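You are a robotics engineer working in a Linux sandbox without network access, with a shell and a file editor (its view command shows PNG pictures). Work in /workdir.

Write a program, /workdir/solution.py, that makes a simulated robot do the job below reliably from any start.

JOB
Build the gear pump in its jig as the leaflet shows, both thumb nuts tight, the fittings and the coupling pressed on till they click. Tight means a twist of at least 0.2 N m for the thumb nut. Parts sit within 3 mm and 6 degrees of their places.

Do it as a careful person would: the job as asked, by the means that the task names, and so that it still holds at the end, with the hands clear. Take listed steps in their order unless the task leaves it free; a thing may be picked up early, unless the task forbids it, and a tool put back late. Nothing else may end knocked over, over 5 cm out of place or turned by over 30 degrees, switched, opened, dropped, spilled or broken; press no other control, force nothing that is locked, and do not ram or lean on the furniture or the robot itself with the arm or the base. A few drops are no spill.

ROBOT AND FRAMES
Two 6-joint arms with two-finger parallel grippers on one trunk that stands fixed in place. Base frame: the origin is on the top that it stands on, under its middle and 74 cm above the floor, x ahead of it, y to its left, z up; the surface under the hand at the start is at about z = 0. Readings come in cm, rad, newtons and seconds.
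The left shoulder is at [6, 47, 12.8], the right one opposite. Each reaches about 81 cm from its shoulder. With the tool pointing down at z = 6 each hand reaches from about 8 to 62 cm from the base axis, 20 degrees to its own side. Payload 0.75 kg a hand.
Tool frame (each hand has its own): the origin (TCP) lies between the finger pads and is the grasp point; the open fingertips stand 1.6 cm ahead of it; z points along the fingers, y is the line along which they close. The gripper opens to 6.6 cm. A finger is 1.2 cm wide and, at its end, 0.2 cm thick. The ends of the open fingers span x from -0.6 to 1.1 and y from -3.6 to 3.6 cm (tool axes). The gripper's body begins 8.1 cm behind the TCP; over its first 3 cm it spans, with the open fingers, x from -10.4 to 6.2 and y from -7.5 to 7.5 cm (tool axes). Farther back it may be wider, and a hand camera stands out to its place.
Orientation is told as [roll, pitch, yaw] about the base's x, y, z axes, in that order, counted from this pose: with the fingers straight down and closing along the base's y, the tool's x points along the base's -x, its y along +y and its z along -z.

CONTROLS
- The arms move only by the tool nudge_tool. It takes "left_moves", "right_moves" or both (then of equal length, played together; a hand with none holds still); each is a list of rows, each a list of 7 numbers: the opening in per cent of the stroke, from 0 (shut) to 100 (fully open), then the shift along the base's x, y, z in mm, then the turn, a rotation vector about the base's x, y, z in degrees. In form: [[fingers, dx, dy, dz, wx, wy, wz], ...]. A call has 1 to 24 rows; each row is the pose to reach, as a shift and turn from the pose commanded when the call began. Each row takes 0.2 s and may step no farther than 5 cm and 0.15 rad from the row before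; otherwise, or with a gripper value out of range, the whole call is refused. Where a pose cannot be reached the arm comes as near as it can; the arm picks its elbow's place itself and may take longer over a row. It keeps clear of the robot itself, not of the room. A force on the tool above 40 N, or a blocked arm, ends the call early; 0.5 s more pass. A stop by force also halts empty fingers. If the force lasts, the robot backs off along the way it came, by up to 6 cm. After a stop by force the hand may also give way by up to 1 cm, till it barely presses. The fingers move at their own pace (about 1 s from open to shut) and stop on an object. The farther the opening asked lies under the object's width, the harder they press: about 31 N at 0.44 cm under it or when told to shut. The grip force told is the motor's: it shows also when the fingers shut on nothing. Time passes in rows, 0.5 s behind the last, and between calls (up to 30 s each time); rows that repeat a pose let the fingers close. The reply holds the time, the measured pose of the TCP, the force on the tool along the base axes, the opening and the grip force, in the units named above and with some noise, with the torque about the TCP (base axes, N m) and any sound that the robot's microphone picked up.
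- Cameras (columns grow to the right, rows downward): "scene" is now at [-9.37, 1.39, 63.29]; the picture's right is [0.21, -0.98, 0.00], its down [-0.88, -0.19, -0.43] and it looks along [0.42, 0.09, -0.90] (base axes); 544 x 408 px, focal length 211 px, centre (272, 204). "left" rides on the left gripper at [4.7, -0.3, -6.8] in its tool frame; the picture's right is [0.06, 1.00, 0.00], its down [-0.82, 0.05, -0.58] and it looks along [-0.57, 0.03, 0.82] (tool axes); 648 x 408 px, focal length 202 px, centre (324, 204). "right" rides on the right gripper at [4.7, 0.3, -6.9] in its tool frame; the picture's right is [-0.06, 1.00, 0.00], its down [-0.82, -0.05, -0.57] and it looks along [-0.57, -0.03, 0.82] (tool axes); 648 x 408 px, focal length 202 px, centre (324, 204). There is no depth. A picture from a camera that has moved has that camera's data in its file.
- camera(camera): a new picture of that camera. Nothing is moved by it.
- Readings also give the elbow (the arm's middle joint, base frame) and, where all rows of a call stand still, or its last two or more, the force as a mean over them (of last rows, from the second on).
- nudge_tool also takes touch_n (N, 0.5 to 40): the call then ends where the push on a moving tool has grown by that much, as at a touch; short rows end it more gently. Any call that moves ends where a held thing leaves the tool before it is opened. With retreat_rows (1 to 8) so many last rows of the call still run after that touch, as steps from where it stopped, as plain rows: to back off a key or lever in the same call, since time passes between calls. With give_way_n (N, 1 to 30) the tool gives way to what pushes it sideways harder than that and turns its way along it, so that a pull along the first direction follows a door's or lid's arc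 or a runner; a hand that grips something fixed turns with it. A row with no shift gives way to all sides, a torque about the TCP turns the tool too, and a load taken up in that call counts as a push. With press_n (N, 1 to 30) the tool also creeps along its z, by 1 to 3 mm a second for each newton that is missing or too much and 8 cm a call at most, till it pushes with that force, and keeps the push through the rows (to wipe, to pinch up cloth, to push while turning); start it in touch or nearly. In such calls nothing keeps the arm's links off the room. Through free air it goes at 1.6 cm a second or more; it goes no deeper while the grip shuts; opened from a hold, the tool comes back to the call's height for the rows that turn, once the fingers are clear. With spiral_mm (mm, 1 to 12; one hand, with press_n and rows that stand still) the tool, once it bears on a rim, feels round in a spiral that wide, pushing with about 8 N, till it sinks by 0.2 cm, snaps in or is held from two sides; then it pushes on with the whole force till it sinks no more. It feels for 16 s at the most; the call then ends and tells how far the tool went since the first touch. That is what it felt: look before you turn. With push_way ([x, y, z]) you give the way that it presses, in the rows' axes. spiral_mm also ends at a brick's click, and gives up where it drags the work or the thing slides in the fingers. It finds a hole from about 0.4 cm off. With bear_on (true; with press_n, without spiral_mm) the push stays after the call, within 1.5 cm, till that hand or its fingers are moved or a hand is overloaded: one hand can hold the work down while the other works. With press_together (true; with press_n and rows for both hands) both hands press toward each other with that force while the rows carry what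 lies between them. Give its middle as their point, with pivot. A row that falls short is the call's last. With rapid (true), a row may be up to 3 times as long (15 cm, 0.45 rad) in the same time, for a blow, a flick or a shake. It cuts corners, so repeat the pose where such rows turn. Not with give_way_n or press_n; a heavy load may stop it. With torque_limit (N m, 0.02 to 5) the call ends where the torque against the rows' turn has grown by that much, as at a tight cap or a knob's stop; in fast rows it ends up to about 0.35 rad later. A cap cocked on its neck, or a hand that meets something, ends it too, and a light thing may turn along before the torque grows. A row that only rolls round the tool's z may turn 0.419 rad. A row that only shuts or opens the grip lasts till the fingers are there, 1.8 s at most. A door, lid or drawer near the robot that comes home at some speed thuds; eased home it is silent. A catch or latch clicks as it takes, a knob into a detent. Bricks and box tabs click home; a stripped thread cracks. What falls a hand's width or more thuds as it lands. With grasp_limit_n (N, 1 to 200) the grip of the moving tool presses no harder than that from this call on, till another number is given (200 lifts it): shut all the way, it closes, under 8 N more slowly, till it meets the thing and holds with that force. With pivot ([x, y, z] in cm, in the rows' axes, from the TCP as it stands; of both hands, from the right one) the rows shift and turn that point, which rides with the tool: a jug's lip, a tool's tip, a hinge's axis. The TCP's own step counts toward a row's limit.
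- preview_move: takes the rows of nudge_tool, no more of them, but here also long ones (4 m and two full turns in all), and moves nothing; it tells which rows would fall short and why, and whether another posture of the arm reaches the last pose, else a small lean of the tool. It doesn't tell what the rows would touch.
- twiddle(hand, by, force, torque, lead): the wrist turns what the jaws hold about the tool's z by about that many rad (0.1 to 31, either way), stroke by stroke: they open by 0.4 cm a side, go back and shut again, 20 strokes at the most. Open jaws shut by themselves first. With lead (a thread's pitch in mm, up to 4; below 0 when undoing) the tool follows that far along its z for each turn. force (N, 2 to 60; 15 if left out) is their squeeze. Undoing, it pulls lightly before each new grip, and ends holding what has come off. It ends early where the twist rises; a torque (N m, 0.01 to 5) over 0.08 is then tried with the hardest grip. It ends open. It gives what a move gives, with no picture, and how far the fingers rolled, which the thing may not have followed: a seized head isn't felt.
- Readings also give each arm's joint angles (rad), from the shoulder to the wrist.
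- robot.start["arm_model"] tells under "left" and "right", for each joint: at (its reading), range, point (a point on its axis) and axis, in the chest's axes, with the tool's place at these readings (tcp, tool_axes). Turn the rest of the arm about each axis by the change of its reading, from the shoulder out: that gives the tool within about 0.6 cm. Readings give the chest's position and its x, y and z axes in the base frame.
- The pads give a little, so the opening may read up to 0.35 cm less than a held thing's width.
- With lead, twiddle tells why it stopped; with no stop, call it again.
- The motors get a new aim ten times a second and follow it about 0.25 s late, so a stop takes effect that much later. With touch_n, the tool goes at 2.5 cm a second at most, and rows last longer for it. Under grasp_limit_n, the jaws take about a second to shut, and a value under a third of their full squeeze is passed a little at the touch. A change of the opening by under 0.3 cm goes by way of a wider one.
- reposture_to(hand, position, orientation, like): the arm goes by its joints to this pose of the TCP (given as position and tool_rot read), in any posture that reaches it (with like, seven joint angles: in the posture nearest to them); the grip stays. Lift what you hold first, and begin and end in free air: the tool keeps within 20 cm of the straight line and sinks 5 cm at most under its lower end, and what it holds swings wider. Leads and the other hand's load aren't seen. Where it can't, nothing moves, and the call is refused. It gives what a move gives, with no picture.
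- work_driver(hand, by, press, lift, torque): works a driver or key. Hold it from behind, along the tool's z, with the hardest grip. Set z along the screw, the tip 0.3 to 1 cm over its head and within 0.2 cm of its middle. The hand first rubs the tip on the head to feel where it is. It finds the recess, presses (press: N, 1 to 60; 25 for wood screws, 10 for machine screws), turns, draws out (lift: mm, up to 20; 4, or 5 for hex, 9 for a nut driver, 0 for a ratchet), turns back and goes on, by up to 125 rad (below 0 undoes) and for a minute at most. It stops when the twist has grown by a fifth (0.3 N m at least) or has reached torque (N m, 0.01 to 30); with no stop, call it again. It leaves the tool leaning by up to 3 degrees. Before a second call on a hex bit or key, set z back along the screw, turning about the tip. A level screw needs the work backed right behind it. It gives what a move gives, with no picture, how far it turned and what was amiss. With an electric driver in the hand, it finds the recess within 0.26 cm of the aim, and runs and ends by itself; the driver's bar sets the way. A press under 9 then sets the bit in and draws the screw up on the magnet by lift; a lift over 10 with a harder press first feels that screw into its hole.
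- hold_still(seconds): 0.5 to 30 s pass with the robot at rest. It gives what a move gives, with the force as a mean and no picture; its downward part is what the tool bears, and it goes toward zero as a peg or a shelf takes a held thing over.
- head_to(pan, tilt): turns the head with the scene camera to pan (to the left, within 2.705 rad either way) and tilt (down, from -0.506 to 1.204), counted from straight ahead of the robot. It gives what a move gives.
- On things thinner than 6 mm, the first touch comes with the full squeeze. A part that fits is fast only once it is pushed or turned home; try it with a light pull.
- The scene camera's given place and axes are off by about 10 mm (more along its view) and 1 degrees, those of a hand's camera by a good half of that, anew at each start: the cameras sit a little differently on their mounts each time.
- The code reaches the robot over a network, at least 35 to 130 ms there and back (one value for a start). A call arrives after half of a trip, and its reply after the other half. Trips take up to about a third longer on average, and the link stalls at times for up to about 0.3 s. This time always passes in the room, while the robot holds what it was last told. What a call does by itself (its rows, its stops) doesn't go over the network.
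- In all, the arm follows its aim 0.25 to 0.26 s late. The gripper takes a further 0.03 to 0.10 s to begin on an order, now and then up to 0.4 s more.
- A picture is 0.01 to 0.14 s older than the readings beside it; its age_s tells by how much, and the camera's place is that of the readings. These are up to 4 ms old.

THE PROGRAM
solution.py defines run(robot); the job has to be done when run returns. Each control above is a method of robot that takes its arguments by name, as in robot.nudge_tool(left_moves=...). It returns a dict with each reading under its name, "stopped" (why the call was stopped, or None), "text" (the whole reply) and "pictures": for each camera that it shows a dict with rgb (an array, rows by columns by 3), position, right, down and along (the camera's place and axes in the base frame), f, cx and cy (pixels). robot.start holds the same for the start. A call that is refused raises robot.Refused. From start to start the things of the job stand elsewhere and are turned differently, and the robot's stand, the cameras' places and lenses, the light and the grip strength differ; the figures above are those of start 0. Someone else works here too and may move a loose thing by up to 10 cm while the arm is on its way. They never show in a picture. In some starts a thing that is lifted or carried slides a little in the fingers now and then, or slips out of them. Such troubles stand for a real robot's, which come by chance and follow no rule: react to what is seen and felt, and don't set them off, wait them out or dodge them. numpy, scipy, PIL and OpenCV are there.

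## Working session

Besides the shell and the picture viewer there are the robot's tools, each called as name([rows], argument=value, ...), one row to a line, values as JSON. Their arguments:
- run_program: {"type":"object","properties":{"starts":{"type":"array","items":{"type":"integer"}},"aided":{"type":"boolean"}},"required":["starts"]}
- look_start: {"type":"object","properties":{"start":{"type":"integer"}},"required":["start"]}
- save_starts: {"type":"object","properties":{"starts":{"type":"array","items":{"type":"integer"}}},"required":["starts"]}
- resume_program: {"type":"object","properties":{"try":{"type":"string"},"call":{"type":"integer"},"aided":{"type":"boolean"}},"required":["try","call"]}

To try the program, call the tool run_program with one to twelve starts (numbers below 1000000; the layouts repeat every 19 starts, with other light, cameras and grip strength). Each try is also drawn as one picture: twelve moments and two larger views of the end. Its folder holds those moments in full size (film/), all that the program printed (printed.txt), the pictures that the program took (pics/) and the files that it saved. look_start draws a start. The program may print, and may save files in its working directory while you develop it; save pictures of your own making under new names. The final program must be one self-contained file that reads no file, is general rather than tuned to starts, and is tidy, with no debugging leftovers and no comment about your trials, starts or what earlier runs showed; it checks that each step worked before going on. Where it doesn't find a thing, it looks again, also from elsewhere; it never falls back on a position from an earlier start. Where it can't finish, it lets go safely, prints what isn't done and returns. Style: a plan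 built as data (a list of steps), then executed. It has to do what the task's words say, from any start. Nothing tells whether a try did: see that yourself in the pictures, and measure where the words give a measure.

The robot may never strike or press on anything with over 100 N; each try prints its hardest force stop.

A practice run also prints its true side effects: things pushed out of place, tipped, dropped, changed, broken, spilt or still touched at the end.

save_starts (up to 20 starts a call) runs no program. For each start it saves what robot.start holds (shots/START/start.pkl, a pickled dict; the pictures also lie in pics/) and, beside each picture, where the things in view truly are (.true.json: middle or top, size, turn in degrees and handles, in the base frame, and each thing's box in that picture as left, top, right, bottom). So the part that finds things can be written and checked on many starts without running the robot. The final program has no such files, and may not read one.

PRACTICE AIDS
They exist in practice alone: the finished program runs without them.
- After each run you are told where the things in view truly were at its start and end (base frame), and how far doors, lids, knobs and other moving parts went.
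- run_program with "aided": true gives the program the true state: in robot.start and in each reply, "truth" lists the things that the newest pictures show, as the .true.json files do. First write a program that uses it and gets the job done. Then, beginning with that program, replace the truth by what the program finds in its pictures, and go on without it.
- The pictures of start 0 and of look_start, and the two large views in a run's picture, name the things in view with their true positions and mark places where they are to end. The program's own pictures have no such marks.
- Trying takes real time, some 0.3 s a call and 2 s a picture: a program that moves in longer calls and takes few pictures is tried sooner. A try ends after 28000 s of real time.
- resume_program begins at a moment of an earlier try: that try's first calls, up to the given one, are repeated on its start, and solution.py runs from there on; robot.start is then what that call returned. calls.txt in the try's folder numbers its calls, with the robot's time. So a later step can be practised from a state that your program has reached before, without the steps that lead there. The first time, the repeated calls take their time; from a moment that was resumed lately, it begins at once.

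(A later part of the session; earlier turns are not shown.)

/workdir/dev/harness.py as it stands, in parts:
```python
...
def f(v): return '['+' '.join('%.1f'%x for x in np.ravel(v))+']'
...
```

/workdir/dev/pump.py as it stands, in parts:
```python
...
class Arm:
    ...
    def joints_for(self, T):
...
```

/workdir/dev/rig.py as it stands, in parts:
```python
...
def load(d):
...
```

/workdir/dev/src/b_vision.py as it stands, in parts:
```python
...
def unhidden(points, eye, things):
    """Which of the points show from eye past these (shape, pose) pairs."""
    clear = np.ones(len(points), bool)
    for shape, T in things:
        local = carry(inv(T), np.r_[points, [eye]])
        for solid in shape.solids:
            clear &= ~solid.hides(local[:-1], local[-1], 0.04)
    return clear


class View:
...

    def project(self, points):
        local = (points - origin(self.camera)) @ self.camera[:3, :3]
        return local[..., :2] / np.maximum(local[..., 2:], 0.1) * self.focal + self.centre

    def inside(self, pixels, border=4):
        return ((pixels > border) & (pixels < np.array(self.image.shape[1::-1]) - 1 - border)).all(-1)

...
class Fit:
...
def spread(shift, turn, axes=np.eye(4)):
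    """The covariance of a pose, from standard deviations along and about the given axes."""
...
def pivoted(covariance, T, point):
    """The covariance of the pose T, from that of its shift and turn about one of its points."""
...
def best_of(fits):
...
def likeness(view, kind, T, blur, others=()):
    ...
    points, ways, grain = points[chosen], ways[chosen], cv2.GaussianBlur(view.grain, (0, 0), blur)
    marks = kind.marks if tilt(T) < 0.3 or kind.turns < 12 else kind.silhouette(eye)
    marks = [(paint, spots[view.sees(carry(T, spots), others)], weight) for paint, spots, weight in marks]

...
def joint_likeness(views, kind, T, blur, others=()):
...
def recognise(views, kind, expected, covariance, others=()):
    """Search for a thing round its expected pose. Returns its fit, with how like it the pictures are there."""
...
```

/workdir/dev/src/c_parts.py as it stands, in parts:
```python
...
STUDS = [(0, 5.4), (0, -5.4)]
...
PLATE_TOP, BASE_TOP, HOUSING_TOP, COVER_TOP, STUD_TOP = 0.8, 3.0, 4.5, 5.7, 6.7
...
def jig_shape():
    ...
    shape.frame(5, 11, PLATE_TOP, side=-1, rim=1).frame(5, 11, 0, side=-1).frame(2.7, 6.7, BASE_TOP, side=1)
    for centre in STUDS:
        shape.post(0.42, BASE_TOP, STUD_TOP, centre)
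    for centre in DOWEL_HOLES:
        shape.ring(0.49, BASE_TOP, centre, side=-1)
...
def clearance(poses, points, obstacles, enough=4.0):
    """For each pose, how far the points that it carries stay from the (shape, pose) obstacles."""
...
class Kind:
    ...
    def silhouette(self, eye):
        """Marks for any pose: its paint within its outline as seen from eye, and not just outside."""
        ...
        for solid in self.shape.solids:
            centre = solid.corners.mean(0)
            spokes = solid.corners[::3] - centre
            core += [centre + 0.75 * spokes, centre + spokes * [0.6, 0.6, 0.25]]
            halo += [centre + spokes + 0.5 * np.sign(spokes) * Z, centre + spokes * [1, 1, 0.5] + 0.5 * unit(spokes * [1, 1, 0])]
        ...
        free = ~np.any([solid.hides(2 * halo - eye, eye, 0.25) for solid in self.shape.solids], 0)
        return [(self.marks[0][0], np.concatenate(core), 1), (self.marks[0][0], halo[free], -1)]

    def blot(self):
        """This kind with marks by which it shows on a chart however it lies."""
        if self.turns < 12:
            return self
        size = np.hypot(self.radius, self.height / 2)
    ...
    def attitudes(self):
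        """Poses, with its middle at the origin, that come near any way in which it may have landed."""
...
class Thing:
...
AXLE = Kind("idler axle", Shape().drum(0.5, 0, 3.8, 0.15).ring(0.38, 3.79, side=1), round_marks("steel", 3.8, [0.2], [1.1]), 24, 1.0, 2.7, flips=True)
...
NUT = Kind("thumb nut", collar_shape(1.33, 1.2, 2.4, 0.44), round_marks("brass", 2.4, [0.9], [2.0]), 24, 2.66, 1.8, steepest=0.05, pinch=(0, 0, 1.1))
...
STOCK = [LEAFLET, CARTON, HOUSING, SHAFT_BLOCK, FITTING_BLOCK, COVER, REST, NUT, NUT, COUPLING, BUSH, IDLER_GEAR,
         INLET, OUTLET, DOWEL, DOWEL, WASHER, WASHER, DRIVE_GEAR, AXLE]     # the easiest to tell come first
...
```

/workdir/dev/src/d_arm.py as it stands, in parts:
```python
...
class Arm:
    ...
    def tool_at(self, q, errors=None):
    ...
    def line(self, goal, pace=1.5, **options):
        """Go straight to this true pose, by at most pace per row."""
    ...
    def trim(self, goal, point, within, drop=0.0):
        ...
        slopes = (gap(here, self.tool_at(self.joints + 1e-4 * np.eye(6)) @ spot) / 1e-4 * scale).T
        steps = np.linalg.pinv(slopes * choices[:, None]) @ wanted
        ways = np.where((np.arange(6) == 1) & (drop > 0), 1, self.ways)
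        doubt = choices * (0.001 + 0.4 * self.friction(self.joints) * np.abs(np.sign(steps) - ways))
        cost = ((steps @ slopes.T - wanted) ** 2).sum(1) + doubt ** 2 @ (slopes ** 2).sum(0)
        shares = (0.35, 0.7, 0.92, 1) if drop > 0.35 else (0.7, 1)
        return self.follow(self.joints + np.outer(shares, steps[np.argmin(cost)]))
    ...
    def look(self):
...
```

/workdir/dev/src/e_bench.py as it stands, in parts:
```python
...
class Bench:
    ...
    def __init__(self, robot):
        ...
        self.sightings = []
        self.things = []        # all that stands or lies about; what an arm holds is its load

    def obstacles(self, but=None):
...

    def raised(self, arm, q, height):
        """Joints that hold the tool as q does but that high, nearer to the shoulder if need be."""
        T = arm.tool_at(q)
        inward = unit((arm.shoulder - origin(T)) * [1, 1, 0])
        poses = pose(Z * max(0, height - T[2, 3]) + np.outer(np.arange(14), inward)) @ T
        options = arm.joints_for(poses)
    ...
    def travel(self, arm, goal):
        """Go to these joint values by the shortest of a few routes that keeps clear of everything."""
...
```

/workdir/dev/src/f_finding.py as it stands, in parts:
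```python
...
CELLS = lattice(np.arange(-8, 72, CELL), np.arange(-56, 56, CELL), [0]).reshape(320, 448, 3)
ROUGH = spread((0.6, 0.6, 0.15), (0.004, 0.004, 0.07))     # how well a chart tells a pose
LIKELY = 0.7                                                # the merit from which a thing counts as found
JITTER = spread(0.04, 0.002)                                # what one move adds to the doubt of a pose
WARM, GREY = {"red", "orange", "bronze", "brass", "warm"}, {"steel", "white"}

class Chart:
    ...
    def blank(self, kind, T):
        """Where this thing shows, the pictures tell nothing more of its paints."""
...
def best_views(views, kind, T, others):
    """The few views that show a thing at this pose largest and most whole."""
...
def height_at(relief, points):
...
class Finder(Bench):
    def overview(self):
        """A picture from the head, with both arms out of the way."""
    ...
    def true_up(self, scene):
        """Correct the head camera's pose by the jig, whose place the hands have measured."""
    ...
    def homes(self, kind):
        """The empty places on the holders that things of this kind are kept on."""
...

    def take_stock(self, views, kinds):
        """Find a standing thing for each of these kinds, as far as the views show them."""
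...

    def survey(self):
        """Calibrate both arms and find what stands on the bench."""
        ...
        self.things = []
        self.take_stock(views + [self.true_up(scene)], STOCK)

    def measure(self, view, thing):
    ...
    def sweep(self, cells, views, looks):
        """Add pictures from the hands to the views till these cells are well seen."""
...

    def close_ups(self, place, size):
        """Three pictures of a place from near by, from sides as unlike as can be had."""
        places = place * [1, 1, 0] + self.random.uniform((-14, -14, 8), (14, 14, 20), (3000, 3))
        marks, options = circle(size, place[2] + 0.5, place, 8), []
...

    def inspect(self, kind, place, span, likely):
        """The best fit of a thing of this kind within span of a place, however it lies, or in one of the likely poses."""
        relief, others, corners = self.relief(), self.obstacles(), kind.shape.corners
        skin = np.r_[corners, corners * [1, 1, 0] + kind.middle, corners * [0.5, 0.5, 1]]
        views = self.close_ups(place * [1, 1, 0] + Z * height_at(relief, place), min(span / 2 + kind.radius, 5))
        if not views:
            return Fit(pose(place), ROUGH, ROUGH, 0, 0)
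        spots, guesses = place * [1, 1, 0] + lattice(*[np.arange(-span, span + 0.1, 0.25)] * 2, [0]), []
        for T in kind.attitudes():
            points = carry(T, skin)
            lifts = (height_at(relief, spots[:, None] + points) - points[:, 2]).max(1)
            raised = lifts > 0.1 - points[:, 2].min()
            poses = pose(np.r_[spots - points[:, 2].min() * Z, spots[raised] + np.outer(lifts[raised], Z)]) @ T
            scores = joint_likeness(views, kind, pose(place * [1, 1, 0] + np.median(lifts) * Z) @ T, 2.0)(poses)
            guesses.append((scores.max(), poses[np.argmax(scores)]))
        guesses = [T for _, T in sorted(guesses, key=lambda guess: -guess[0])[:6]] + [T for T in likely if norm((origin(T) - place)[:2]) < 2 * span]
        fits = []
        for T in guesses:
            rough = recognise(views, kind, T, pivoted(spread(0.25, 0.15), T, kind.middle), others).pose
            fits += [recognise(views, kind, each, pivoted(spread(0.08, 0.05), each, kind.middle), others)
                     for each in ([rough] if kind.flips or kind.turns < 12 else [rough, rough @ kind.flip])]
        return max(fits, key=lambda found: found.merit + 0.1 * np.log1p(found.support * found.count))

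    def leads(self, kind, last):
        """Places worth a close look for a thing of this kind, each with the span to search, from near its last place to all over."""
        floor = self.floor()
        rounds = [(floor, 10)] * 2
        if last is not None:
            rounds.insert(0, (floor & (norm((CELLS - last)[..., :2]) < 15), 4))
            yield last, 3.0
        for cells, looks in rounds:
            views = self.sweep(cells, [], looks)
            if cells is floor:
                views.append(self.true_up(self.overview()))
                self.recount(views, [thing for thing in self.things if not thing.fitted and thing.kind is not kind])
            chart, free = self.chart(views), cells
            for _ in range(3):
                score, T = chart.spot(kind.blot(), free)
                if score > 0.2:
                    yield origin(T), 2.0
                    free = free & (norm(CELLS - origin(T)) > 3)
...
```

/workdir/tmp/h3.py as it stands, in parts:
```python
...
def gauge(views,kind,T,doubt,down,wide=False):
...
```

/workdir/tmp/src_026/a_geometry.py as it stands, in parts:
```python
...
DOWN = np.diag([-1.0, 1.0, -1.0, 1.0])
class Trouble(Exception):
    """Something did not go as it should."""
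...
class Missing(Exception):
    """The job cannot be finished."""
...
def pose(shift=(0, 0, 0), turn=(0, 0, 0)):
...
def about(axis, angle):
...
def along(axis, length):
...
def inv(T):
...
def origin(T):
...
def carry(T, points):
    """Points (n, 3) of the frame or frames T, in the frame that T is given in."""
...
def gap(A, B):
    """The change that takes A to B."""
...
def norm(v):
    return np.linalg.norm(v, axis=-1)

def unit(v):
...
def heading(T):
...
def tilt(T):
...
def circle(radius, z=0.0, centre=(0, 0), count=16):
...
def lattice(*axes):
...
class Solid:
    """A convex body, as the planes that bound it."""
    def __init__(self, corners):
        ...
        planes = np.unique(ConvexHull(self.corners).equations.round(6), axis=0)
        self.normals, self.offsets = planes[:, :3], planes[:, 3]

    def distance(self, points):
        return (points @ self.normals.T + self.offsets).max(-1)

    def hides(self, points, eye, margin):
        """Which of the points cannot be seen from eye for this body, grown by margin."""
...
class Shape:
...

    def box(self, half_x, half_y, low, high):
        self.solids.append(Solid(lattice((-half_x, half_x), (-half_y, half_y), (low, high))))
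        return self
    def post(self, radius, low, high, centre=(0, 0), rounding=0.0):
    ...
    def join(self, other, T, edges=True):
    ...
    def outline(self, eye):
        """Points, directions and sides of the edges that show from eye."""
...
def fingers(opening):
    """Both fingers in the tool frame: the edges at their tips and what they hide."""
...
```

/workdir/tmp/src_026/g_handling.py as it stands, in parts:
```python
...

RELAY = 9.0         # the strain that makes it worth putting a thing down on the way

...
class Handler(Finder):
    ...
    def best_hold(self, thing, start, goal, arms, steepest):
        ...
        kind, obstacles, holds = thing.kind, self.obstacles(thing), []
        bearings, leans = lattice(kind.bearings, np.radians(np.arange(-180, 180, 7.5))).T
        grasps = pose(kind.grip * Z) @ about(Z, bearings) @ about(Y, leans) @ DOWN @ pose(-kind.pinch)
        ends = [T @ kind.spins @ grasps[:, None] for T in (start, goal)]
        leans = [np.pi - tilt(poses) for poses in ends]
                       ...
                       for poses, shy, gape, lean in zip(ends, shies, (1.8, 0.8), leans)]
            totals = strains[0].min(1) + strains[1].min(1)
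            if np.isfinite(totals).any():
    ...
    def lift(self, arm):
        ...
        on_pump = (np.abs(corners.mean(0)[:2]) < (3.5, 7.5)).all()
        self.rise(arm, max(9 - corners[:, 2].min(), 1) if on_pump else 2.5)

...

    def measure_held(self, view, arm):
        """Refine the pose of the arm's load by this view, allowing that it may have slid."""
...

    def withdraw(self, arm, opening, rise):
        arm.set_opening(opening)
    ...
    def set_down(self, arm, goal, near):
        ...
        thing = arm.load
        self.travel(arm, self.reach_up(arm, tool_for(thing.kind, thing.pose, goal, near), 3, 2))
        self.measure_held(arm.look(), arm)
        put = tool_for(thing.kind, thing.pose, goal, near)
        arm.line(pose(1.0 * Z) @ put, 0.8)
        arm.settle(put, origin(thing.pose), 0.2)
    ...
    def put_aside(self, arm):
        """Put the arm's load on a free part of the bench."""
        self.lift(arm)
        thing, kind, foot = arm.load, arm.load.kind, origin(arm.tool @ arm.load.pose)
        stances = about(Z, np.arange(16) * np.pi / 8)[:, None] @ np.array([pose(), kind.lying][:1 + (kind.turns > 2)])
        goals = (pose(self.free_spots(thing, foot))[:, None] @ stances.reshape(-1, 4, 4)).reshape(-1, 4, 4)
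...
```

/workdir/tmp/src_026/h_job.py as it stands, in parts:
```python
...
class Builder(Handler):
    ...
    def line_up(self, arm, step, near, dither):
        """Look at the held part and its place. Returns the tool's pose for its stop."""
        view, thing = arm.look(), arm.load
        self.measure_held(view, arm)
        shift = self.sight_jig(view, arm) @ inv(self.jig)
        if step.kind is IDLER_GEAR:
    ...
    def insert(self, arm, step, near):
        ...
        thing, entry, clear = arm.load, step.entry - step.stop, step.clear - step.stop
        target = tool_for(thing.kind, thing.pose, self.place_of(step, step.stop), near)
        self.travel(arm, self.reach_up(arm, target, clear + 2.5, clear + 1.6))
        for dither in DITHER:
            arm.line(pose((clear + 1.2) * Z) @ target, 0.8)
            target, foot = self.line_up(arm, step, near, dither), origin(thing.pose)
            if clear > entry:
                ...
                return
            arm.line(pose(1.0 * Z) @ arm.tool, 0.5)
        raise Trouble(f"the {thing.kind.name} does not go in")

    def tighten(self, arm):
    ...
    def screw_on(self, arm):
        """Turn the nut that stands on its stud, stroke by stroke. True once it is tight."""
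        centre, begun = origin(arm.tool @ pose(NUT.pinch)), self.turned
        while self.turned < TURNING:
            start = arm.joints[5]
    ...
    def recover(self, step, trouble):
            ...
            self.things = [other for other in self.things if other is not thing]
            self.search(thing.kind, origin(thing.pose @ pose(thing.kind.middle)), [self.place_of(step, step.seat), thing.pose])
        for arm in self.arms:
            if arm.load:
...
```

View /workdir/tmp/a.png

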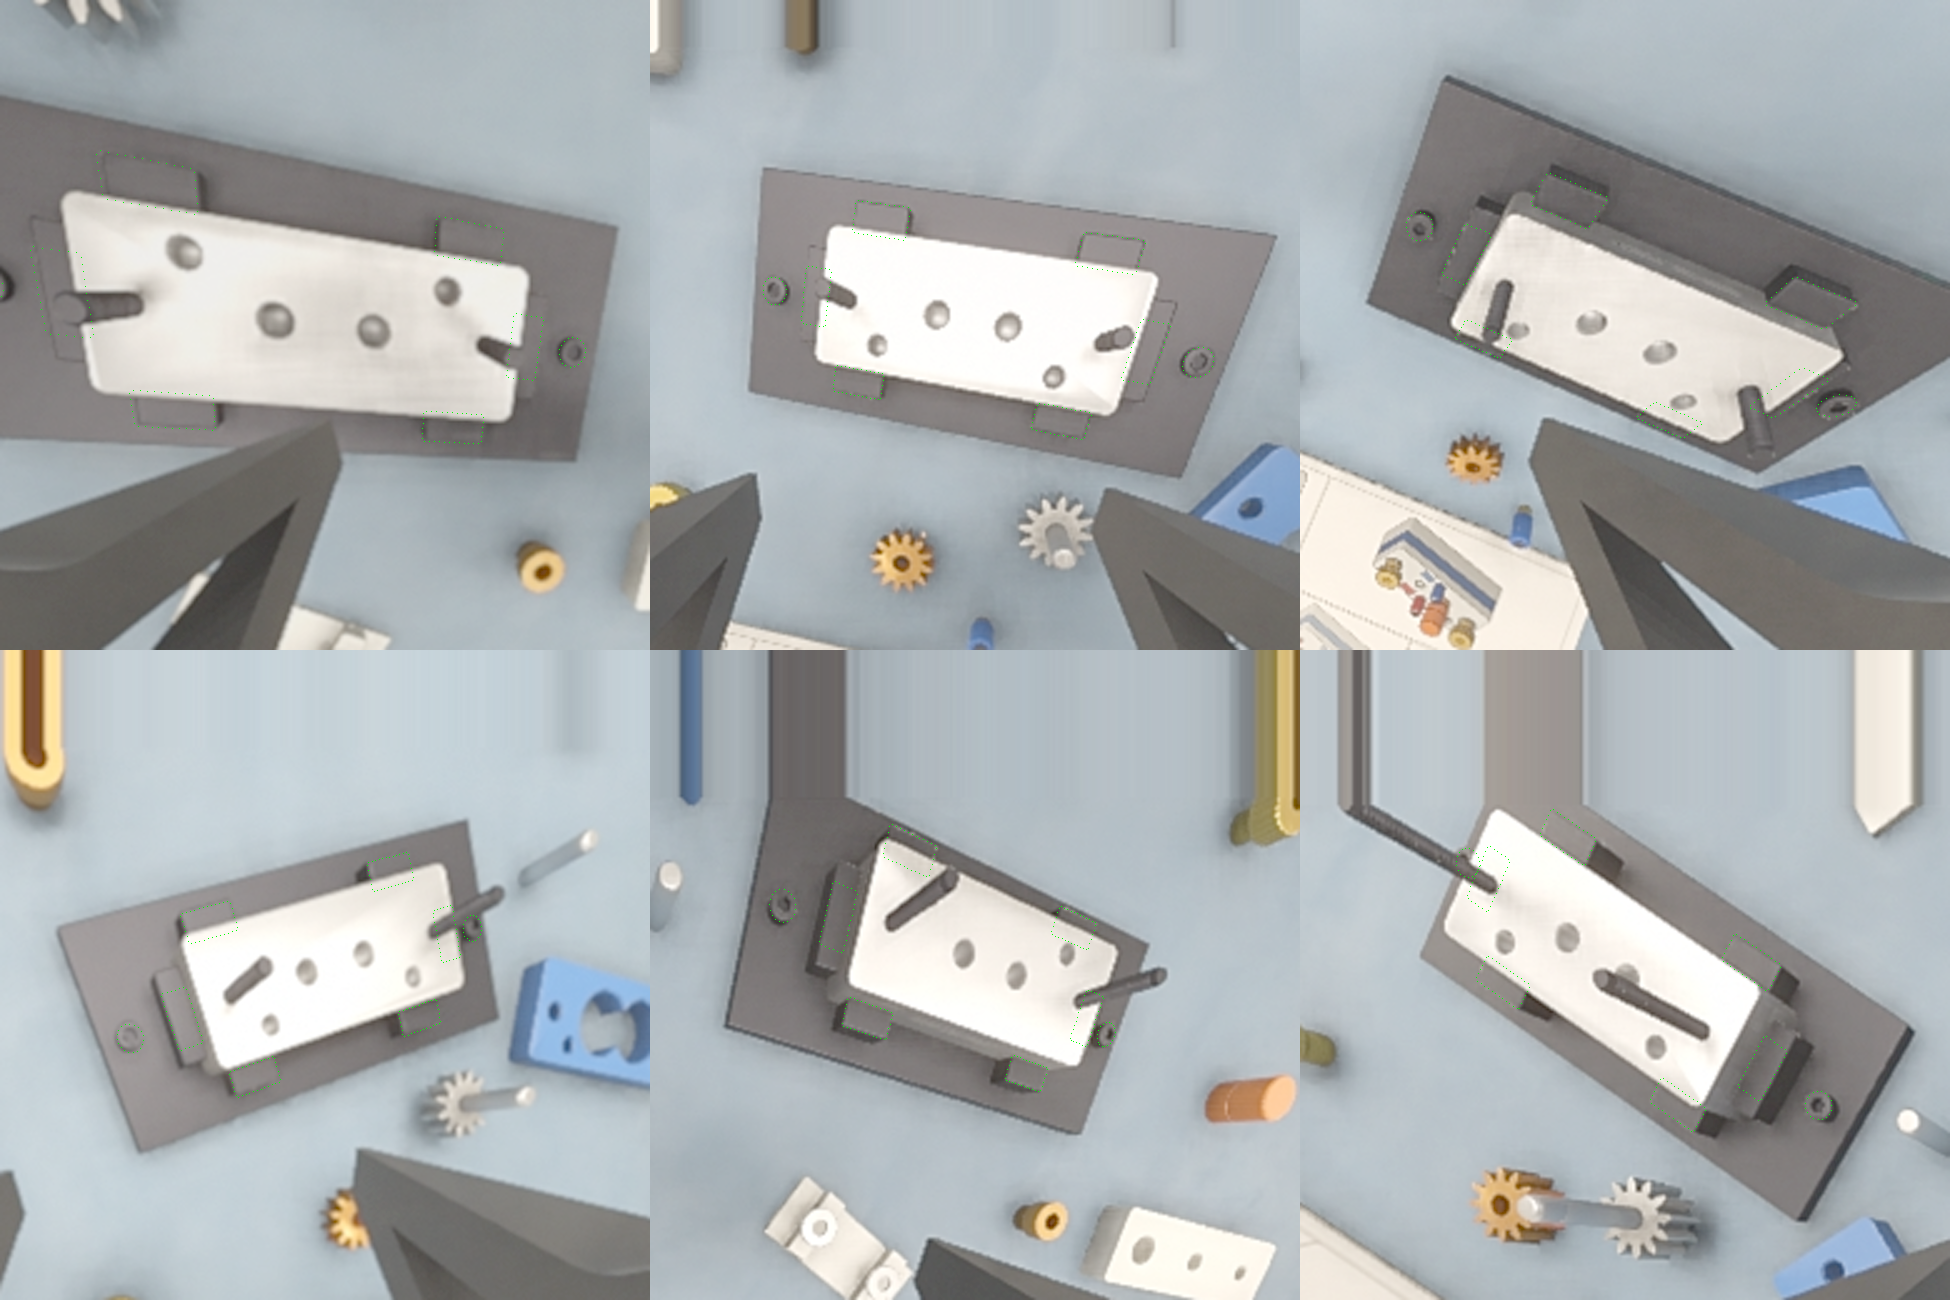

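```bash
cd /workdir; cat > tmp/e1.py <<'E'
from sub import *
sub('a_geometry.py',
('''    def box(self, half_x, half_y, low, high):
        self.solids.append(Solid(lattice((-half_x, half_x), (-half_y, half_y), (low, high))))''',
'''    def box(self, half_x, half_y, low, high, centre=(0, 0)):
        self.solids.append(Solid(lattice((-half_x, half_x), (-half_y, half_y), (low, high)) + (*centre, 0)))'''))
sub('c_parts.py',
('''    for centre in STUDS:
        shape.post(0.42, BASE_TOP, STUD_TOP, centre)
''','''    shape.box(2, 7.95, PLATE_TOP, 2)
    for sign in (1, -1):
        shape.box(3.95, 1.2, PLATE_TOP, 2, (0, 4.8 * sign)).post(0.6, PLATE_TOP, 1.3, (0, 9.7 * sign))
    for centre in STUDS:
        shape.post(0.42, BASE_TOP, STUD_TOP, centre)
'''),
('''        return [(self.marks[0][0], np.concatenate(core), 1), (self.marks[0][0], halo[free], -1)]
''','''        return [(self.marks[0][0], np.concatenate(core), 1), (self.marks[0][0], halo[free], -1)]

    def bare(self):
        """This kind as told by its edges alone; between the fingers its paint is in their shade."""
        return replace(self, marks=[])
'''))
sub('b_vision.py',
("marks = kind.marks if tilt(T) < 0.3 or kind.turns < 12 else kind.silhouette(eye)","marks = kind.silhouette(eye) if kind.marks and tilt(T) > 0.3 and kind.turns > 2 else kind.marks"),
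('''    def project(self, points):
''','''    def overlook(self, things):
        """Take no more notice of the edges of these (shape, pose) pairs."""
        mask = np.ones(self.image.shape[:2], np.uint8)
        for shape, T in things:
            points, ways, _ = shape.outline(origin(inv(T) @ self.camera))
            pixels = self.project(carry(T, np.r_[points, points + shape.spacing / 2 * ways]))
            for pixel in np.rint(pixels[self.inside(pixels, 0)]).astype(int).tolist():
                cv2.circle(mask, pixel, 2, 0, -1)
        self.grain = self.grain * mask[..., None]
        return self

    def project(self, points):
'''))
sub('d_arm.py',
('''        cost = ((steps @ slopes.T - wanted) ** 2).sum(1) + doubt ** 2 @ (slopes ** 2).sum(0)
''','''        misses = gap(here, self.tool_at(self.joints + steps) @ spot) * scale - wanted
        cost = (misses ** 2).sum(1) + doubt ** 2 @ (slopes ** 2).sum(0)
'''),
('''        steps = np.linalg.pinv(slopes * choices[:, None]) @ wanted
''','''        steps = np.linalg.pinv(slopes * choices[:, None]) @ wanted
        steps /= np.maximum(np.abs(steps).max(1, keepdims=True) / 0.15, 1)
'''))
sub('e_bench.py',
('''    def raised(self, arm, q, height):
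        """Joints that hold the tool as q does but that high, nearer to the shoulder if need be."""''',
'''    def raised(self, arm, q, height, nearer=0):
        """Joints that hold the tool as q does but that high, and nearer to the shoulder by that much or as need be."""'''),
("np.outer(np.arange(14), inward)","np.outer(nearer + np.arange(14), inward)"),
('''        self.things = []        # all''','''        self.letdowns = []      # the kinds and places of things that were not to be had where they seemed to be
        self.things = []        # all'''))
cut('f_finding.py','    def take_stock(','    def survey(','''    def standing(self, chart, kind):
        """The best fit of a thing of this kind that stands upright on the chart."""
        tall, others, fits = kind.height > 10, self.obstacles(), [NOTHING]
        doubt = spread((1.5, 1.5, 0.05), (0.004, 0.004, 0.07)) if tall else ROUGH
        for T in self.homes(kind) or chart.spots(kind, CELLS[..., 0] > self.jig[0, 3] if tall else self.floor()):
            views = best_views(chart.views, kind, T, others)
            fits += [recognise(views, kind, guess, doubt, others) for guess in self.guesses(kind, T)]
        return best_of(fits)

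    def take_stock(self, views, kinds):
        """Find a standing thing for each of these kinds. Returns the kinds for which the views show none."""
        chart, missing = self.chart(views), []
        for kind in kinds:
            found = self.standing(chart, kind)
            if found.merit > LIKELY * (0.6 if kind.turns == 12 else 1):
                self.things.append(Thing(kind, found.pose, ROUGH))
                chart.blank(kind, found.pose)
            else:
                missing.append(kind)
        return missing

''')
sub('f_finding.py',
('''        self.take_stock(views + [self.true_up(scene)], STOCK)
''','''        for kind in self.take_stock(views + [self.true_up(scene)], STOCK):
            if kind.width:
                with suppress(Missing):
                    self.search(kind)
'''),
('''WARM, GREY =''','''NOTHING = Fit(pose(), ROUGH, ROUGH, 0, 0)
WARM, GREY ='''),
('''    def close_ups(self, place, size):
        """Three pictures of a place from near by, from sides as unlike as can be had."""
        places = place * [1, 1, 0] + self.random.uniform((-14, -14, 8), (14, 14, 20), (3000, 3))''',
'''    def close_ups(self, place, size, height):
        """Three pictures of a place from near by but above that height, from sides as unlike as can be had."""
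        places = place * [1, 1, 0] + self.random.uniform((-14, -14, max(height + 4, 8)), (14, 14, 20), (3000, 3))'''))
cut('f_finding.py','    def inspect(',None,'''    def inspect(self, kind, place, span, likely):
        """The best fit of a thing of this kind within span of a place, however it lies, or in one of the likely poses."""
        relief, others, corners = self.relief(), self.obstacles(), kind.shape.corners
        skin = np.r_[corners, corners * [1, 1, 0] + kind.middle, corners * [0.5, 0.5, 1]]
        views = self.close_ups(place * [1, 1, 0] + Z * height_at(relief, place), min(span / 2 + kind.radius, 5), kind.height)
        if not views:
            return NOTHING
        views = [view.overlook(others) for view in views]
        spots, guesses = place * [1, 1, 0] + lattice(*[np.arange(-span, span + 0.1, 0.25)] * 2, [0]), []
        for T in kind.attitudes():
            points = carry(T, skin)
            lifts = (height_at(relief, spots[:, None] + points) - points[:, 2]).max(1)
            raised = lifts > 0.1 - points[:, 2].min()
            poses = pose(np.r_[spots - points[:, 2].min() * Z, spots[raised] + np.outer(lifts[raised], Z)]) @ T
            scores = joint_likeness(views, kind, pose(place * [1, 1, 0] + np.median(lifts) * Z) @ T, 2.0)(poses)
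            scores -= 0.5 * np.maximum(-clearance(poses, skin[::7], others, 0.1) - 0.4, 0)
            guesses.append((scores.max(), poses[np.argmax(scores)]))
        likely = [T for T in [*likely, *self.homes(kind)] if norm((origin(T) - place)[:2]) < span + 2]
        fits = []
        for T in [T for _, T in sorted(guesses, key=lambda guess: -guess[0])[:6]] + likely:
            rough = recognise(views, kind, T, pivoted(spread(0.25, 0.15), T, kind.middle), others).pose
            fits += [recognise(views, kind, each, pivoted(spread(0.08, 0.05), each, kind.middle), others)
                     for each in ([rough] if kind.flips or kind.turns < 12 else [rough, rough @ kind.flip])]
        for found in fits:
            middle = carry(found.pose, kind.middle[None])[0]
            if all(norm((middle - origin(T))[:2]) > 1 for T in likely):
                depth = -min(clearance(found.pose, skin, others), carry(found.pose, skin)[:, 2].min())
                found.merit -= 1.5 * max(depth - 0.2, 0)
            found.merit -= 0.1 * sum(other is kind and norm(middle - spot) < 1.5 for other, spot in self.letdowns)
        return max(fits, key=lambda found: found.merit + 0.1 * np.log1p(found.support * found.count))

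    def recount(self, views, cells):
        """Find anew the loose things that stand on these cells; one that is not found keeps its place."""
        for thing in sorted(self.things, key=lambda thing: STOCK.index(thing.kind)):
            if not thing.fitted and tilt(thing.pose) < 0.1 and height_at(cells, origin(thing.pose)):
                self.things.remove(thing)
                if self.take_stock(views, [thing.kind]):
                    self.things.append(thing)

    def leads(self, kind, last):
        """Places worth a close look for a thing of this kind, each with the span to search, from near its last place to all over."""
        floor = self.floor()
        rounds = [(floor, 16)] * 2
        if last is not None:
            rounds.insert(0, (floor & (norm((CELLS - last)[..., :2]) < 15), 6))
            yield last, 3.0
        for cells, looks in rounds:
            views = self.sweep(cells, [], looks) + ([self.true_up(self.overview())] if cells is floor else [])
            self.recount(views, cells)
            chart = self.chart(views)
            found = self.standing(chart, kind)
            places = [origin(T) for T in [found.pose] * int(found.merit > 0.5) + chart.spots(kind.blot(), cells, 3)]
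            yield from ((place, 2.0) for index, place in enumerate(places) if not index or norm((place - places[0])[:2]) > 1.5)
            yield from ((place, 5.0) for place in carry(self.jig, lattice([0], (0, -7, 7), [0]))
                        if cells is floor or norm((place - last)[:2]) < 15)

    def search(self, kind, last=None, likely=()):
        """Find a thing of this kind that is not among the known ones."""
        found = NOTHING
        for place, span in self.leads(kind, last):
            found = best_of([found, self.inspect(kind, place, span, likely)])
            if found.merit > 0.95:
                break
        if found.merit < 0.6:
            raise Missing(f"the {kind.name} is nowhere to be seen")
        T = found.pose @ kind.flip if kind.flips and tilt(found.pose) > np.pi / 2 else found.pose
        self.things.append(Thing(kind, T, found.covariance + JITTER))
        return self.things[-1]
''')
sub('g_handling.py',
('''        bearings, leans = lattice(kind.bearings, np.radians(np.arange(-180, 180, 7.5))).T
        grasps = pose(kind.grip * Z) @ about(Z, bearings) @ about(Y, leans) @ DOWN @ pose(-kind.pinch)
''','''        fallen = tilt(start) > 0.3 and kind.turns > 2
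        grips, bearings, leans = lattice([kind.grip, kind.height / 2][:1 + fallen], kind.bearings, np.radians(np.arange(-180, 180, 7.5))).T
        grasps = along(Z, grips) @ about(Z, bearings) @ about(Y, leans) @ DOWN @ pose(-kind.pinch)
        extras = fallen * (kind.grip - grips + min(self.setbacks, 2) * (1 + np.cos(5 * leans + 4 * grips + 2.4 * self.setbacks)))
'''),
("totals = strains[0].min(1) + strains[1].min(1)","totals = strains[0].min(1) + strains[1].min(1) + extras[fair]"))
cut('g_handling.py','    def measure_held(','    def withdraw(','''    def gauge(self, arm, joints, play=0.35):
        """Look at the load on the way to above these joint values. True if it has slid down or turned (by up to play) in the fingers."""
        thing, kind, views = arm.load, arm.load.kind.bare(), []
        tool, pinch = arm.tool_at(joints), pose(kind.pinch)
        height = OVERHEAD + tool[2, 3] - carry(tool @ thing.pose, kind.shape.corners)[:, 2].min()
        for nearer in (8, 4, 0):
            self.travel(arm, self.raised(arm, joints, height, nearer))
            views.append(arm.look())
            views[-1].camera, views[-1].blockers = arm.mount, [(fingers(arm.opening), pose())]
        firm, guesses = recognise(views, kind, thing.pose, thing.doubt + spread((0.04, 0.01, 0.04), (0.003, 0.01, 0.005))), []
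        drops = np.arange(-0.6, 1.5, 0.04)
        for angle in np.arange(-play, play, 0.05):
            T = pinch @ about(Y, angle) @ inv(pinch) @ thing.pose
            poses = along(-tool[2, :3] * [1, 0, 1], drops) @ T
            scores = joint_likeness(views, kind, T, 1.0)(poses) - 0.1 * abs(angle) - 0.03 * np.abs(drops)
            guesses.append((scores.max(), poses[np.argmax(scores)]))
        slid = best_of(recognise(views, kind, T, thing.doubt + pivoted(spread((0.02, 0.01, 0.06), (0.003, 0.025, 0.005)), T, origin(inv(T) @ pinch)))
                       for _, T in sorted(guesses, key=lambda guess: -guess[0])[:2])
        found = slid if slid.merit > firm.merit + 0.06 else firm
        thing.pose, thing.doubt = found.pose, found.covariance
        return found is slid

''')
sub('g_handling.py',
('''RELAY = 9.0 ''','''OVERHEAD = 9.2      # a load that is carried this high clears the pump
RELAY = 9.0 '''),
("max(9 - corners[:, 2].min(), 1)","max(OVERHEAD - corners[:, 2].min(), 1)"),
('''        self.travel(arm, self.reach_up(arm, tool_for(thing.kind, thing.pose, goal, near), 3, 2))
        self.measure_held(arm.look(), arm)
        put = tool_for(thing.kind, thing.pose, goal, near)
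''','''        self.gauge(arm, self.reach_up(arm, tool_for(thing.kind, thing.pose, goal, near), 3, 2))
        put = tool_for(thing.kind, thing.pose, goal, near)
        self.travel(arm, self.reach_up(arm, put, 3, 2))
'''),
('''        self.lift(arm)
        thing, kind, foot''','''        self.lift(arm)
        self.gauge(arm, arm.joints, 1.6)
        thing, kind, foot'''))
sub('h_job.py',
('''        """Look at the held part and its place. Returns the tool's pose for its stop."""
        view, thing = arm.look(), arm.load
        self.measure_held(view, arm)
''','''        """Look at the held part's place. Returns the tool's pose for its stop."""
        view, thing = arm.look(), arm.load
'''),
('''        target = tool_for(thing.kind, thing.pose, self.place_of(step, step.stop), near)
        self.travel(arm, self.reach_up(arm, target, clear + 2.5, clear + 1.6))
        for dither in DITHER:
            arm.line(pose((clear + 1.2) * Z) @ target, 0.8)
''','''        kind, goal = thing.kind, self.place_of(step, step.stop)
        for tries, dither in enumerate(DITHER):
            slid = self.gauge(arm, self.reach_up(arm, tool_for(kind, thing.pose, goal, near), clear + 2.5, clear + 1.6), 1.6 if tries else 0.35)
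            target = tool_for(kind, thing.pose, goal, near)
            if slid and (np.pi - tilt(target) > kind.steepest + 0.05 or self.strain(arm, target[None], kind.width + 0.8, kind.width, self.obstacles())[0] > 25):
                raise Trouble(f"the {kind.name} has slid too far in the fingers")
            self.travel(arm, self.reach_up(arm, target, clear + 2.5, clear + 1.6))
            arm.line(pose((clear + 1.2) * Z) @ target, 0.8)
'''),
('''            arm.line(pose(1.0 * Z) @ arm.tool, 0.5)
        raise Trouble(f"the {thing.kind.name} does not go in")''','''            arm.line(pose(1.0 * Z) @ arm.tool, 0.5)
            self.lift(arm)
        raise Trouble(f"the {kind.name} does not go in")'''),
("centre, begun = origin(arm.tool @ pose(NUT.pinch)), self.turned","centre, begun = origin(arm.tool @ pose(NUT.pinch)), self.turned\n        centre[2] = (arm.tool @ arm.load.pose)[2, 3] + NUT.grip"),
('''            self.search(thing.kind, origin(thing.pose @ pose(thing.kind.middle)), [self.place_of(step, step.seat), thing.pose])
''','''            last = origin(thing.pose @ pose(thing.kind.middle))
            self.letdowns.append((thing.kind, last))
            self.search(thing.kind, last, [self.place_of(step, step.seat), thing.pose])
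'''))
E
./py tmp/e1.py && ./py dev/build.py && cat > tmp/p1.py <<'E'
from surv import *
for k in map(int,sys.argv[1:]):
    b,views,scene,truth=survey(k); b.letdowns=[]; b.things=[]; t0=time.process_time()
    miss=b.take_stock(views+[b.true_up(scene)],STOCK); out=[]; t1=time.process_time()-t0
    if miss:
        b.things.append(Thing(AXLE,pose((19.2,8.0,0.4))@about(Z,-0.12)@about(Y,0.94),ROUGH))
    for step in PLAN:
        th=b.part_for(step); goal=b.place_of(step,step.stop)
        try:
            h=b.next_hold(th,goal); out.append(f'{h.strain:.0f}'+('R' if h.goal is not goal else '')+h.arm.side[0])
        except Lost: out.append('X')
        th.pose=b.place_of(step,step.seat); th.fitted=True
    print(k,f(origin(b.jig)[:2]),[m.name for m in miss],f'{t1:.0f}s',' '.join(out),flush=True)
E
(./py tmp/p1.py 0 1 2 3 4 5 6 7 8 9 > tmp/o1.txt 2>&1 & ./py tmp/p1.py 10 11 12 13 14 15 16 17 18 > tmp/o2.txt 2>&1; wait); cat tmp/o1.txt tmp/o2.txt
```

```text
0 [26.2 4.1] ['idler axle'] 48s 11l 0l 1l 0l 2r 2l 3l 5l 5l 3r 0Rr 0r 1r 1l 0l
1 [31.9 -1.0] [] 42s 0r 0l 3l 0l 2l 2l 3l 5l 5r 3l 0Rr 0r 1l 1r 1r
2 [36.8 -5.8] [] 43s 2l 1l 5l 0r 2r 4l 6l 5r 5r 3r X 9r 1r 1r 0r
3 [26.4 -0.8] [] 48s 0l 0l 1l 0l 2r 2l 3l 5l 5r 3r 1r 0r 1l 1r 0r
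4 [36.9 -5.8] [] 43s 1r 0r 2r 0r 2r 4l 6l 6r 5r 3r X 0r 1r 1r 0r
5 [26.6 -6.0] [] 45s 0l 0l 4l 0l 2r 2l 3l 5r 5r 3r 0r 0r 1r 1r 0r
6 [36.6 -6.4] [] 59s 2l 1l 5l 1l 5l 4l 6l 5r 6r 3r 0r 0r 1r 1r 0r
7 [27.1 -5.8] [] 58s 0l 0l 4r 0l 4l 2l 3l 5r 5r 3l 0r 0r 1r 1r 0r
8 [36.9 -6.1] [] 58s 0r 1l 5l 1l 4l 4l 6l 6r 5r 3r 1r 0r 1r 1r 0r
9 [36.8 -6.0] [] 56s 2l 1l 6l 1l 2r 4l 0Rl 5r 5r 3r 1r 0r 1r 1r 0r
10 [26.7 -6.2] [] 47s 0r 0l 4l 0r 4r 3l 3l 5r 5r 3r 0r 1r 1r 1r 0r
11 [36.4 -5.8] [] 43s 2l 1l 5l 1l 2r 3l 2Rl 5r 5r 3r 1r 0r 1r 1r 0r
12 [37.0 -5.7] [] 50s 0r 1l 6l 1l 4r 3r 6l 6r 5r 9l 1r 0r 1r 1r 0r
13 [26.4 3.9] [] 45s 0l 0l 1l 0l 2l 2l 3l 5l 5r 4r 0l 0r 1r 1r 1r
14 [26.0 -5.8] [] 46s 0r 0l 4l 0l 2r 2l 3l 5l 5r 3r 0r 45r 1r 1r 0r
15 [36.7 -6.1] [] 47s 2l 1l 5l 1r 2r 5l 6l 5r 5r 3r 1r 0r 1r 1r 0r
16 [26.8 -5.7] [] 52s 3l 0l 4l 0l 3l 2l 3l 5r 5r 3r 0r 0r 1r 1r 0r
17 [36.8 -6.1] [] 66s 0r 0r 2r 0r 2r 4l 6l 5r 5r 3r X 0r 2r 1r 0r
18 [36.3 -6.2] [] 55s 0r 2l 6l 1l 3r 4l 6l 5r 5r 9l 1r 0r 1r 1r 0r
```

```bash
cd /workdir; cat > tmp/p2.py <<'E'
from surv import *
for k in (2,4,17,6,8,9,11,12,15,18):
    b,views,scene,truth=survey(k,0)
    step=PLAN[10]; goal=b.place_of(step,step.stop); s=f'{k} {f(origin(goal))}'
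    for a in b.arms:
        T=goal@pose(NUT.grip*Z)@DOWN@pose(-NUT.pinch)
        q=a.joints_for(along(Z,[0,1,2,3.5])@T)
        s+=f' | {a.side[0]} e2 {a.errors[2]:.3f} elbow {np.round(q[:,2],2)} pitch {q[0,4]:.2f} up {q[0,1]:.2f}'
    print(s)
b,views,scene,truth=survey(14); b.things=[]
import cProfile,pstats
p=cProfile.Profile(); p.enable(); b.take_stock(views+[b.true_up(scene)],STOCK); p.disable()
pstats.Stats(p).sort_stats('cumtime').print_stats(16)
for t in b.things: print(t.kind.name,f(origin(inv(b.jig)@t.pose)),end='; ')
E
./py tmp/p2.py | cut -c1-700
```

```text
2 [36.7 -0.4 6.7] | l e2 0.004 elbow [0.42 0.37 0.31 0.19] pitch 1.65 up 1.08 | r e2 0.004 elbow [0.54 0.5  0.46 0.38] pitch 1.60 up 1.02
4 [36.8 -0.4 6.7] | l e2 -0.007 elbow [0.44 0.4  0.34 0.22] pitch 1.63 up 1.07 | r e2 0.003 elbow [0.53 0.49 0.45 0.37] pitch 1.62 up 1.02
17 [36.9 -0.7 6.7] | l e2 0.005 elbow [0.4  0.35 0.29 0.14] pitch 1.69 up 1.09 | r e2 -0.007 elbow [0.57 0.54 0.49 0.42] pitch 1.56 up 1.00
6 [36.7 -1.0 6.7] | l e2 -0.001 elbow [0.39 0.33 0.27 0.09] pitch 1.70 up 1.10 | r e2 -0.008 elbow [0.62 0.59 0.55 0.49] pitch 1.51 up 0.97
8 [36.9 -0.7 6.7] | l e2 -0.006 elbow [0.45 0.4  0.35 0.24] pitch 1.63 up 1.06 | r e2 -0.010 elbow [0.58 0.54 0.5  0.43] pitch 1.58 up 1.00
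9 [36.8 -0.6 6.7] | l e2 0.003 elbow [0.48 0.43 0.39 0.29] pitch 1.62 up 1.05 | r e2 -0.003 elbow [0.58 0.54 0.51 0.44] pitch 1.58 up 0.99
11 [36.4 -0.4 6.7] | l e2 0.005 elbow [0.52 0.48 0.43 0.35] pitch 1.57 up 1.03 | r e2 -0.007 elbow [0.6  0.56 0.52 0.46] pitch 1.57 up 0.99
12 [37.0 -0.3 6.7] | l e2 -0.003 elbow [0.45 0.4  0.35 0.24] pitch 1.64 up 1.07 | r e2 -0.004 elbow [0.52 0.48 0.43 0.35] pitch 1.62 up 1.04
15 [36.7 -0.7 6.7] | l e2 -0.009 elbow [0.45 0.41 0.36 0.25] pitch 1.64 up 1.06 | r e2 -0.006 elbow [0.6  0.57 0.53 0.46] pitch 1.54 up 0.98
18 [36.2 -0.8 6.7] | l e2 -0.003 elbow [0.42 0.37 0.31 0.17] pitch 1.62 up 1.09 | r e2 -0.001 elbow [0.58 0.55 0.51 0.44] pitch 1.56 up 0.99
         4339451 function calls (4339449 primitive calls) in 49.824 seconds

   Ordered by: cumulative time
   List reduced from 283 to 16 due to restriction <16>

   ncalls  tottime  percall  cumtime  percall filename:lineno(function)
        1    0.001    0.001   49.635   49.635 /workdir/dev/pump.py:1257(take_stock)
       20    0.004    0.000   47.854    2.393 /workdir/dev/pump.py:1248(standing)
       50    0.005    0.000   31.147    0.623 /workdir/dev/pump.py:495(recognise)
       51    0.063    0.001   16.953    0.332 /workdir/dev/pump.py:438(climb)
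      300    0.011    0.000   16.819    0.056 /workdir/dev/pump.py:492(<lambda>)
     1200    0.563    0.000   16.791    0.014 /workdir/dev/pump.py:476(score)
     2850    0.036    0.000   13.605    0.005 /workdir/dev/pump.py:334(sees)
     2850    0.718    0.000   13.349    0.005 /workdir/dev/pump.py:253(unhidden)
       16    2.781    0.174   10.535    0.658 /workdir/dev/pump.py:1156(spots)
    90171    6.556    0.000    8.554    0.000 /workdir/dev/pump.py:125(hides)
      100    0.003    0.000    8.292    0.083 /workdir/dev/pump.py:490(joint_likeness)
      400    0.098    0.000    8.289    0.021 /workdir/dev/pump.py:465(likeness)
     1772    0.718    0.000    8.214    0.005 /workdir/dev/pump.py:344(trace)
       37    1.453    0.039    7.402    0.200 /workdir/dev/pump.py:1141(layer)
   218216    7.060    0.000    7.060    0.000 {method 'reduce' of 'numpy.ufunc' objects}
       51    0.211    0.004    5.869    0.115 /workdir/dev/pump.py:410(fit)


leaflet [18.0 -2.7 0.0]; carton [29.1 -45.0 0.0]; housing [-1.0 26.2 -0.1]; shaft block [-13.5 18.6 -0.0]; fitting block [-10.5 -22.6 -0.0]; cover [11.7 27.9 -0.0]; ribbed rest [-11.5 -4.0 -0.1]; thumb nut [-11.0 -11.9 -0.0]; thumb nut [-18.4 -27.7 -0.1]; coupling [2.8 -18.3 0.0]; bush [11.7 -25.8 0.0]; idler gear [-8.5 4.5 0.0]; inlet fitting [11.2 -16.7 0.1]; outlet fitting [-28.6 -6.1 -0.1]; dowel [-11.3 24.8 0.4]; dowel [-12.6 21.1 0.4]; washer [-11.5 -1.4 1.2]; washer [-11.5 -6.6 1.2]; drive gear [5.9 12.4 0.1]; idler axle [-15.5 -12.5 -0.1]; 
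```

```bash
cd /workdir; cat > tmp/mk_stock.py <<'E'
from surv import *
os.makedirs('tmp/stock',exist_ok=True)
for k in map(int,sys.argv[1:]):
    b,views,scene,truth=survey(k); b.letdowns=[]; b.things=[]
    miss=b.take_stock(views+[b.true_up(scene)],STOCK)
    if miss: b.things.append(Thing(AXLE,pose((19.2,8.0,0.4))@about(Z,-0.12)@about(Y,0.94),ROUGH))
    pickle.dump([(t.kind.name,t.pose) for t in b.things],open(f'tmp/stock/{k}.pk','wb'))
E
cat > tmp/e2.py <<'E'
from sub import *
sub('b_vision.py',
('''    clear = np.ones(len(points), bool)
    for shape, T in things:
        local = carry(inv(T), np.r_[points, [eye]])
        for solid in shape.solids:
            clear &= ~solid.hides(local[:-1], local[-1], 0.04)
    return clear
''','''    clear, sights = np.ones(len(points), bool), unit(points - eye)
    for shape, T in things:
        local = carry(inv(T), np.r_[points, [eye]])
        for solid in shape.solids:
            near = clear & (norm(np.cross(sights, T[:3, :3] @ (solid.centre - local[-1]))) < solid.radius + 0.1)
            if near.any():
                clear[near] = ~solid.hides(local[:-1][near], local[-1], 0.04)
    return clear
'''.replace("norm(np.cross(sights, T[:3, :3] @ (solid.centre - local[-1]))) < solid.radius + 0.1","(sights @ toward) ** 2 > toward @ toward - (solid.radius + 0.1) ** 2").replace("            near =","            toward = T[:3, :3] @ (solid.centre - local[-1])\n            near =")))
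sub('a_geometry.py',
('''        self.normals, self.offsets = planes[:, :3], planes[:, 3]
''','''        self.normals, self.offsets = planes[:, :3], planes[:, 3]
        self.centre = self.corners.mean(0)
        self.radius = norm(self.corners - self.centre).max()
'''),
("    return np.linalg.norm(v, axis=-1)","    return np.sqrt(np.einsum(\"...i,...i\", v, v))"))
sub('c_parts.py',("            centre = solid.corners.mean(0)\n            spokes = solid.corners[::3] - centre\n","            centre, spokes = solid.centre, solid.corners[::3] - solid.centre\n"))
sub('b_vision.py',("        return ((pixels > border) & (pixels < np.array(self.image.shape[1::-1]) - 1 - border)).all(-1)",
"""        column, row, (height, width) = pixels[..., 0], pixels[..., 1], self.image.shape[:2]
        return (column > border) & (row > border) & (column < width - 1 - border) & (row < height - 1 - border)"""))
E
./py tmp/e2.py; ./py dev/build.py; cat >> dev/surv.py <<'E'
def stocked(k):
    b,views,scene,truth=survey(k,0); b.letdowns=[]; K={x.name:x for x in STOCK}
    b.things=[Thing(K[n],T,ROUGH) for n,T in pickle.load(open(f'/workdir/tmp/stock/{k}.pk','rb'))]
    return b
E
time (./py tmp/mk_stock.py 0 1 2 3 4 5 6 7 8 9 > tmp/o1.txt 2>&1 & ./py tmp/mk_stock.py 10 11 12 13 14 15 16 17 18 > tmp/o2.txt 2>&1; wait); cat tmp/o1.txt tmp/o2.txt
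cat > tmp/p3.py <<'E'
from surv import *
for k in (2,4,17,14):
    b=stocked(k)
    for step in PLAN[:10]:
        th=b.part_for(step); th.pose=b.place_of(step,step.seat); th.fitted=True
    for th in [t for t in b.things if t.kind is NUT]:
        print(k,'nut',f(origin(th.pose)),'leaflet',f(origin(b.things[0].pose)),round(heading(b.things[0].pose),2))
        for a in b.arms:
            P=th.pose@NUT.spins@pose(NUT.grip*Z)@DOWN@pose(-NUT.pinch)
            s=b.strain(a,P,NUT.width+1.8,NUT.width,b.obstacles(th)); q=a.joints_for(P)
            print('   ',a.side,'%.1f'%s.min(),np.round(q[np.argmin(s)],2))
E
./py tmp/p3.py
```

```text
2 nut [13.1 -34.7 -0.1] leaflet [54.5 -9.4 0.0] -0.04
    left inf [-1.49  1.45 -0.    0.02  1.7  -1.44]
    right 9.1 [ 1.06 -0.27  2.56 -0.03  0.86  0.02]
2 nut [49.8 -5.1 0.0] leaflet [54.5 -9.4 0.0] -0.04
    left inf [-0.89  1.43 -0.    0.03  1.72 -0.83]
    right inf [ 0.77  1.41 -0.   -0.03  1.75  0.78]
4 nut [33.0 -21.5 -0.0] leaflet [55.8 -7.0 0.1] 0.04
    left inf [-1.21  1.44  0.01  0.03  1.7  -1.19]
    right 0.0 [ 0.76  0.45  1.76 -0.02  0.97  0.03]
4 nut [49.0 0.9 0.0] leaflet [55.8 -7.0 0.1] 0.04
    left inf [-0.84  1.41  0.01  0.03  1.72 -0.81]
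    right inf [ 0.84  1.42 -0.   -0.02  1.75  0.89]
17 nut [49.8 2.5 0.1] leaflet [55.8 -1.2 0.2] 0.04
    left inf [-0.79  1.42 -0.01 -0.01  1.77 -0.86]
    right inf [ 0.86  1.42  0.01 -0.03  1.71  0.89]
17 nut [49.8 -17.8 0.0] leaflet [55.8 -1.2 0.2] 0.04
    left inf [-0.97  1.45 -0.01 -0.01  1.74 -1.04]
    right 0.0 [ 0.61  0.91  0.97 -0.02  1.25  0.11]
14 nut [14.9 -17.7 -0.0] leaflet [44.0 -8.6 0.0] -0.09
    left inf [-1.43  1.43 -0.01  0.01  1.72 -1.46]
    right 0.0 [ 1.3   0.28  2.01 -0.07  0.83  0.05]
14 nut [7.5 -33.4 -0.1] leaflet [44.0 -8.6 0.0] -0.09
    left inf [-1.55  1.46 -0.01  0.01  1.69 -1.57]
    right 44.7 [ 1.49 -0.28  2.57 -0.07  0.83  0.5 ]
real	7m22.417s
user	13m51.214s
sys	0m1.399s
```

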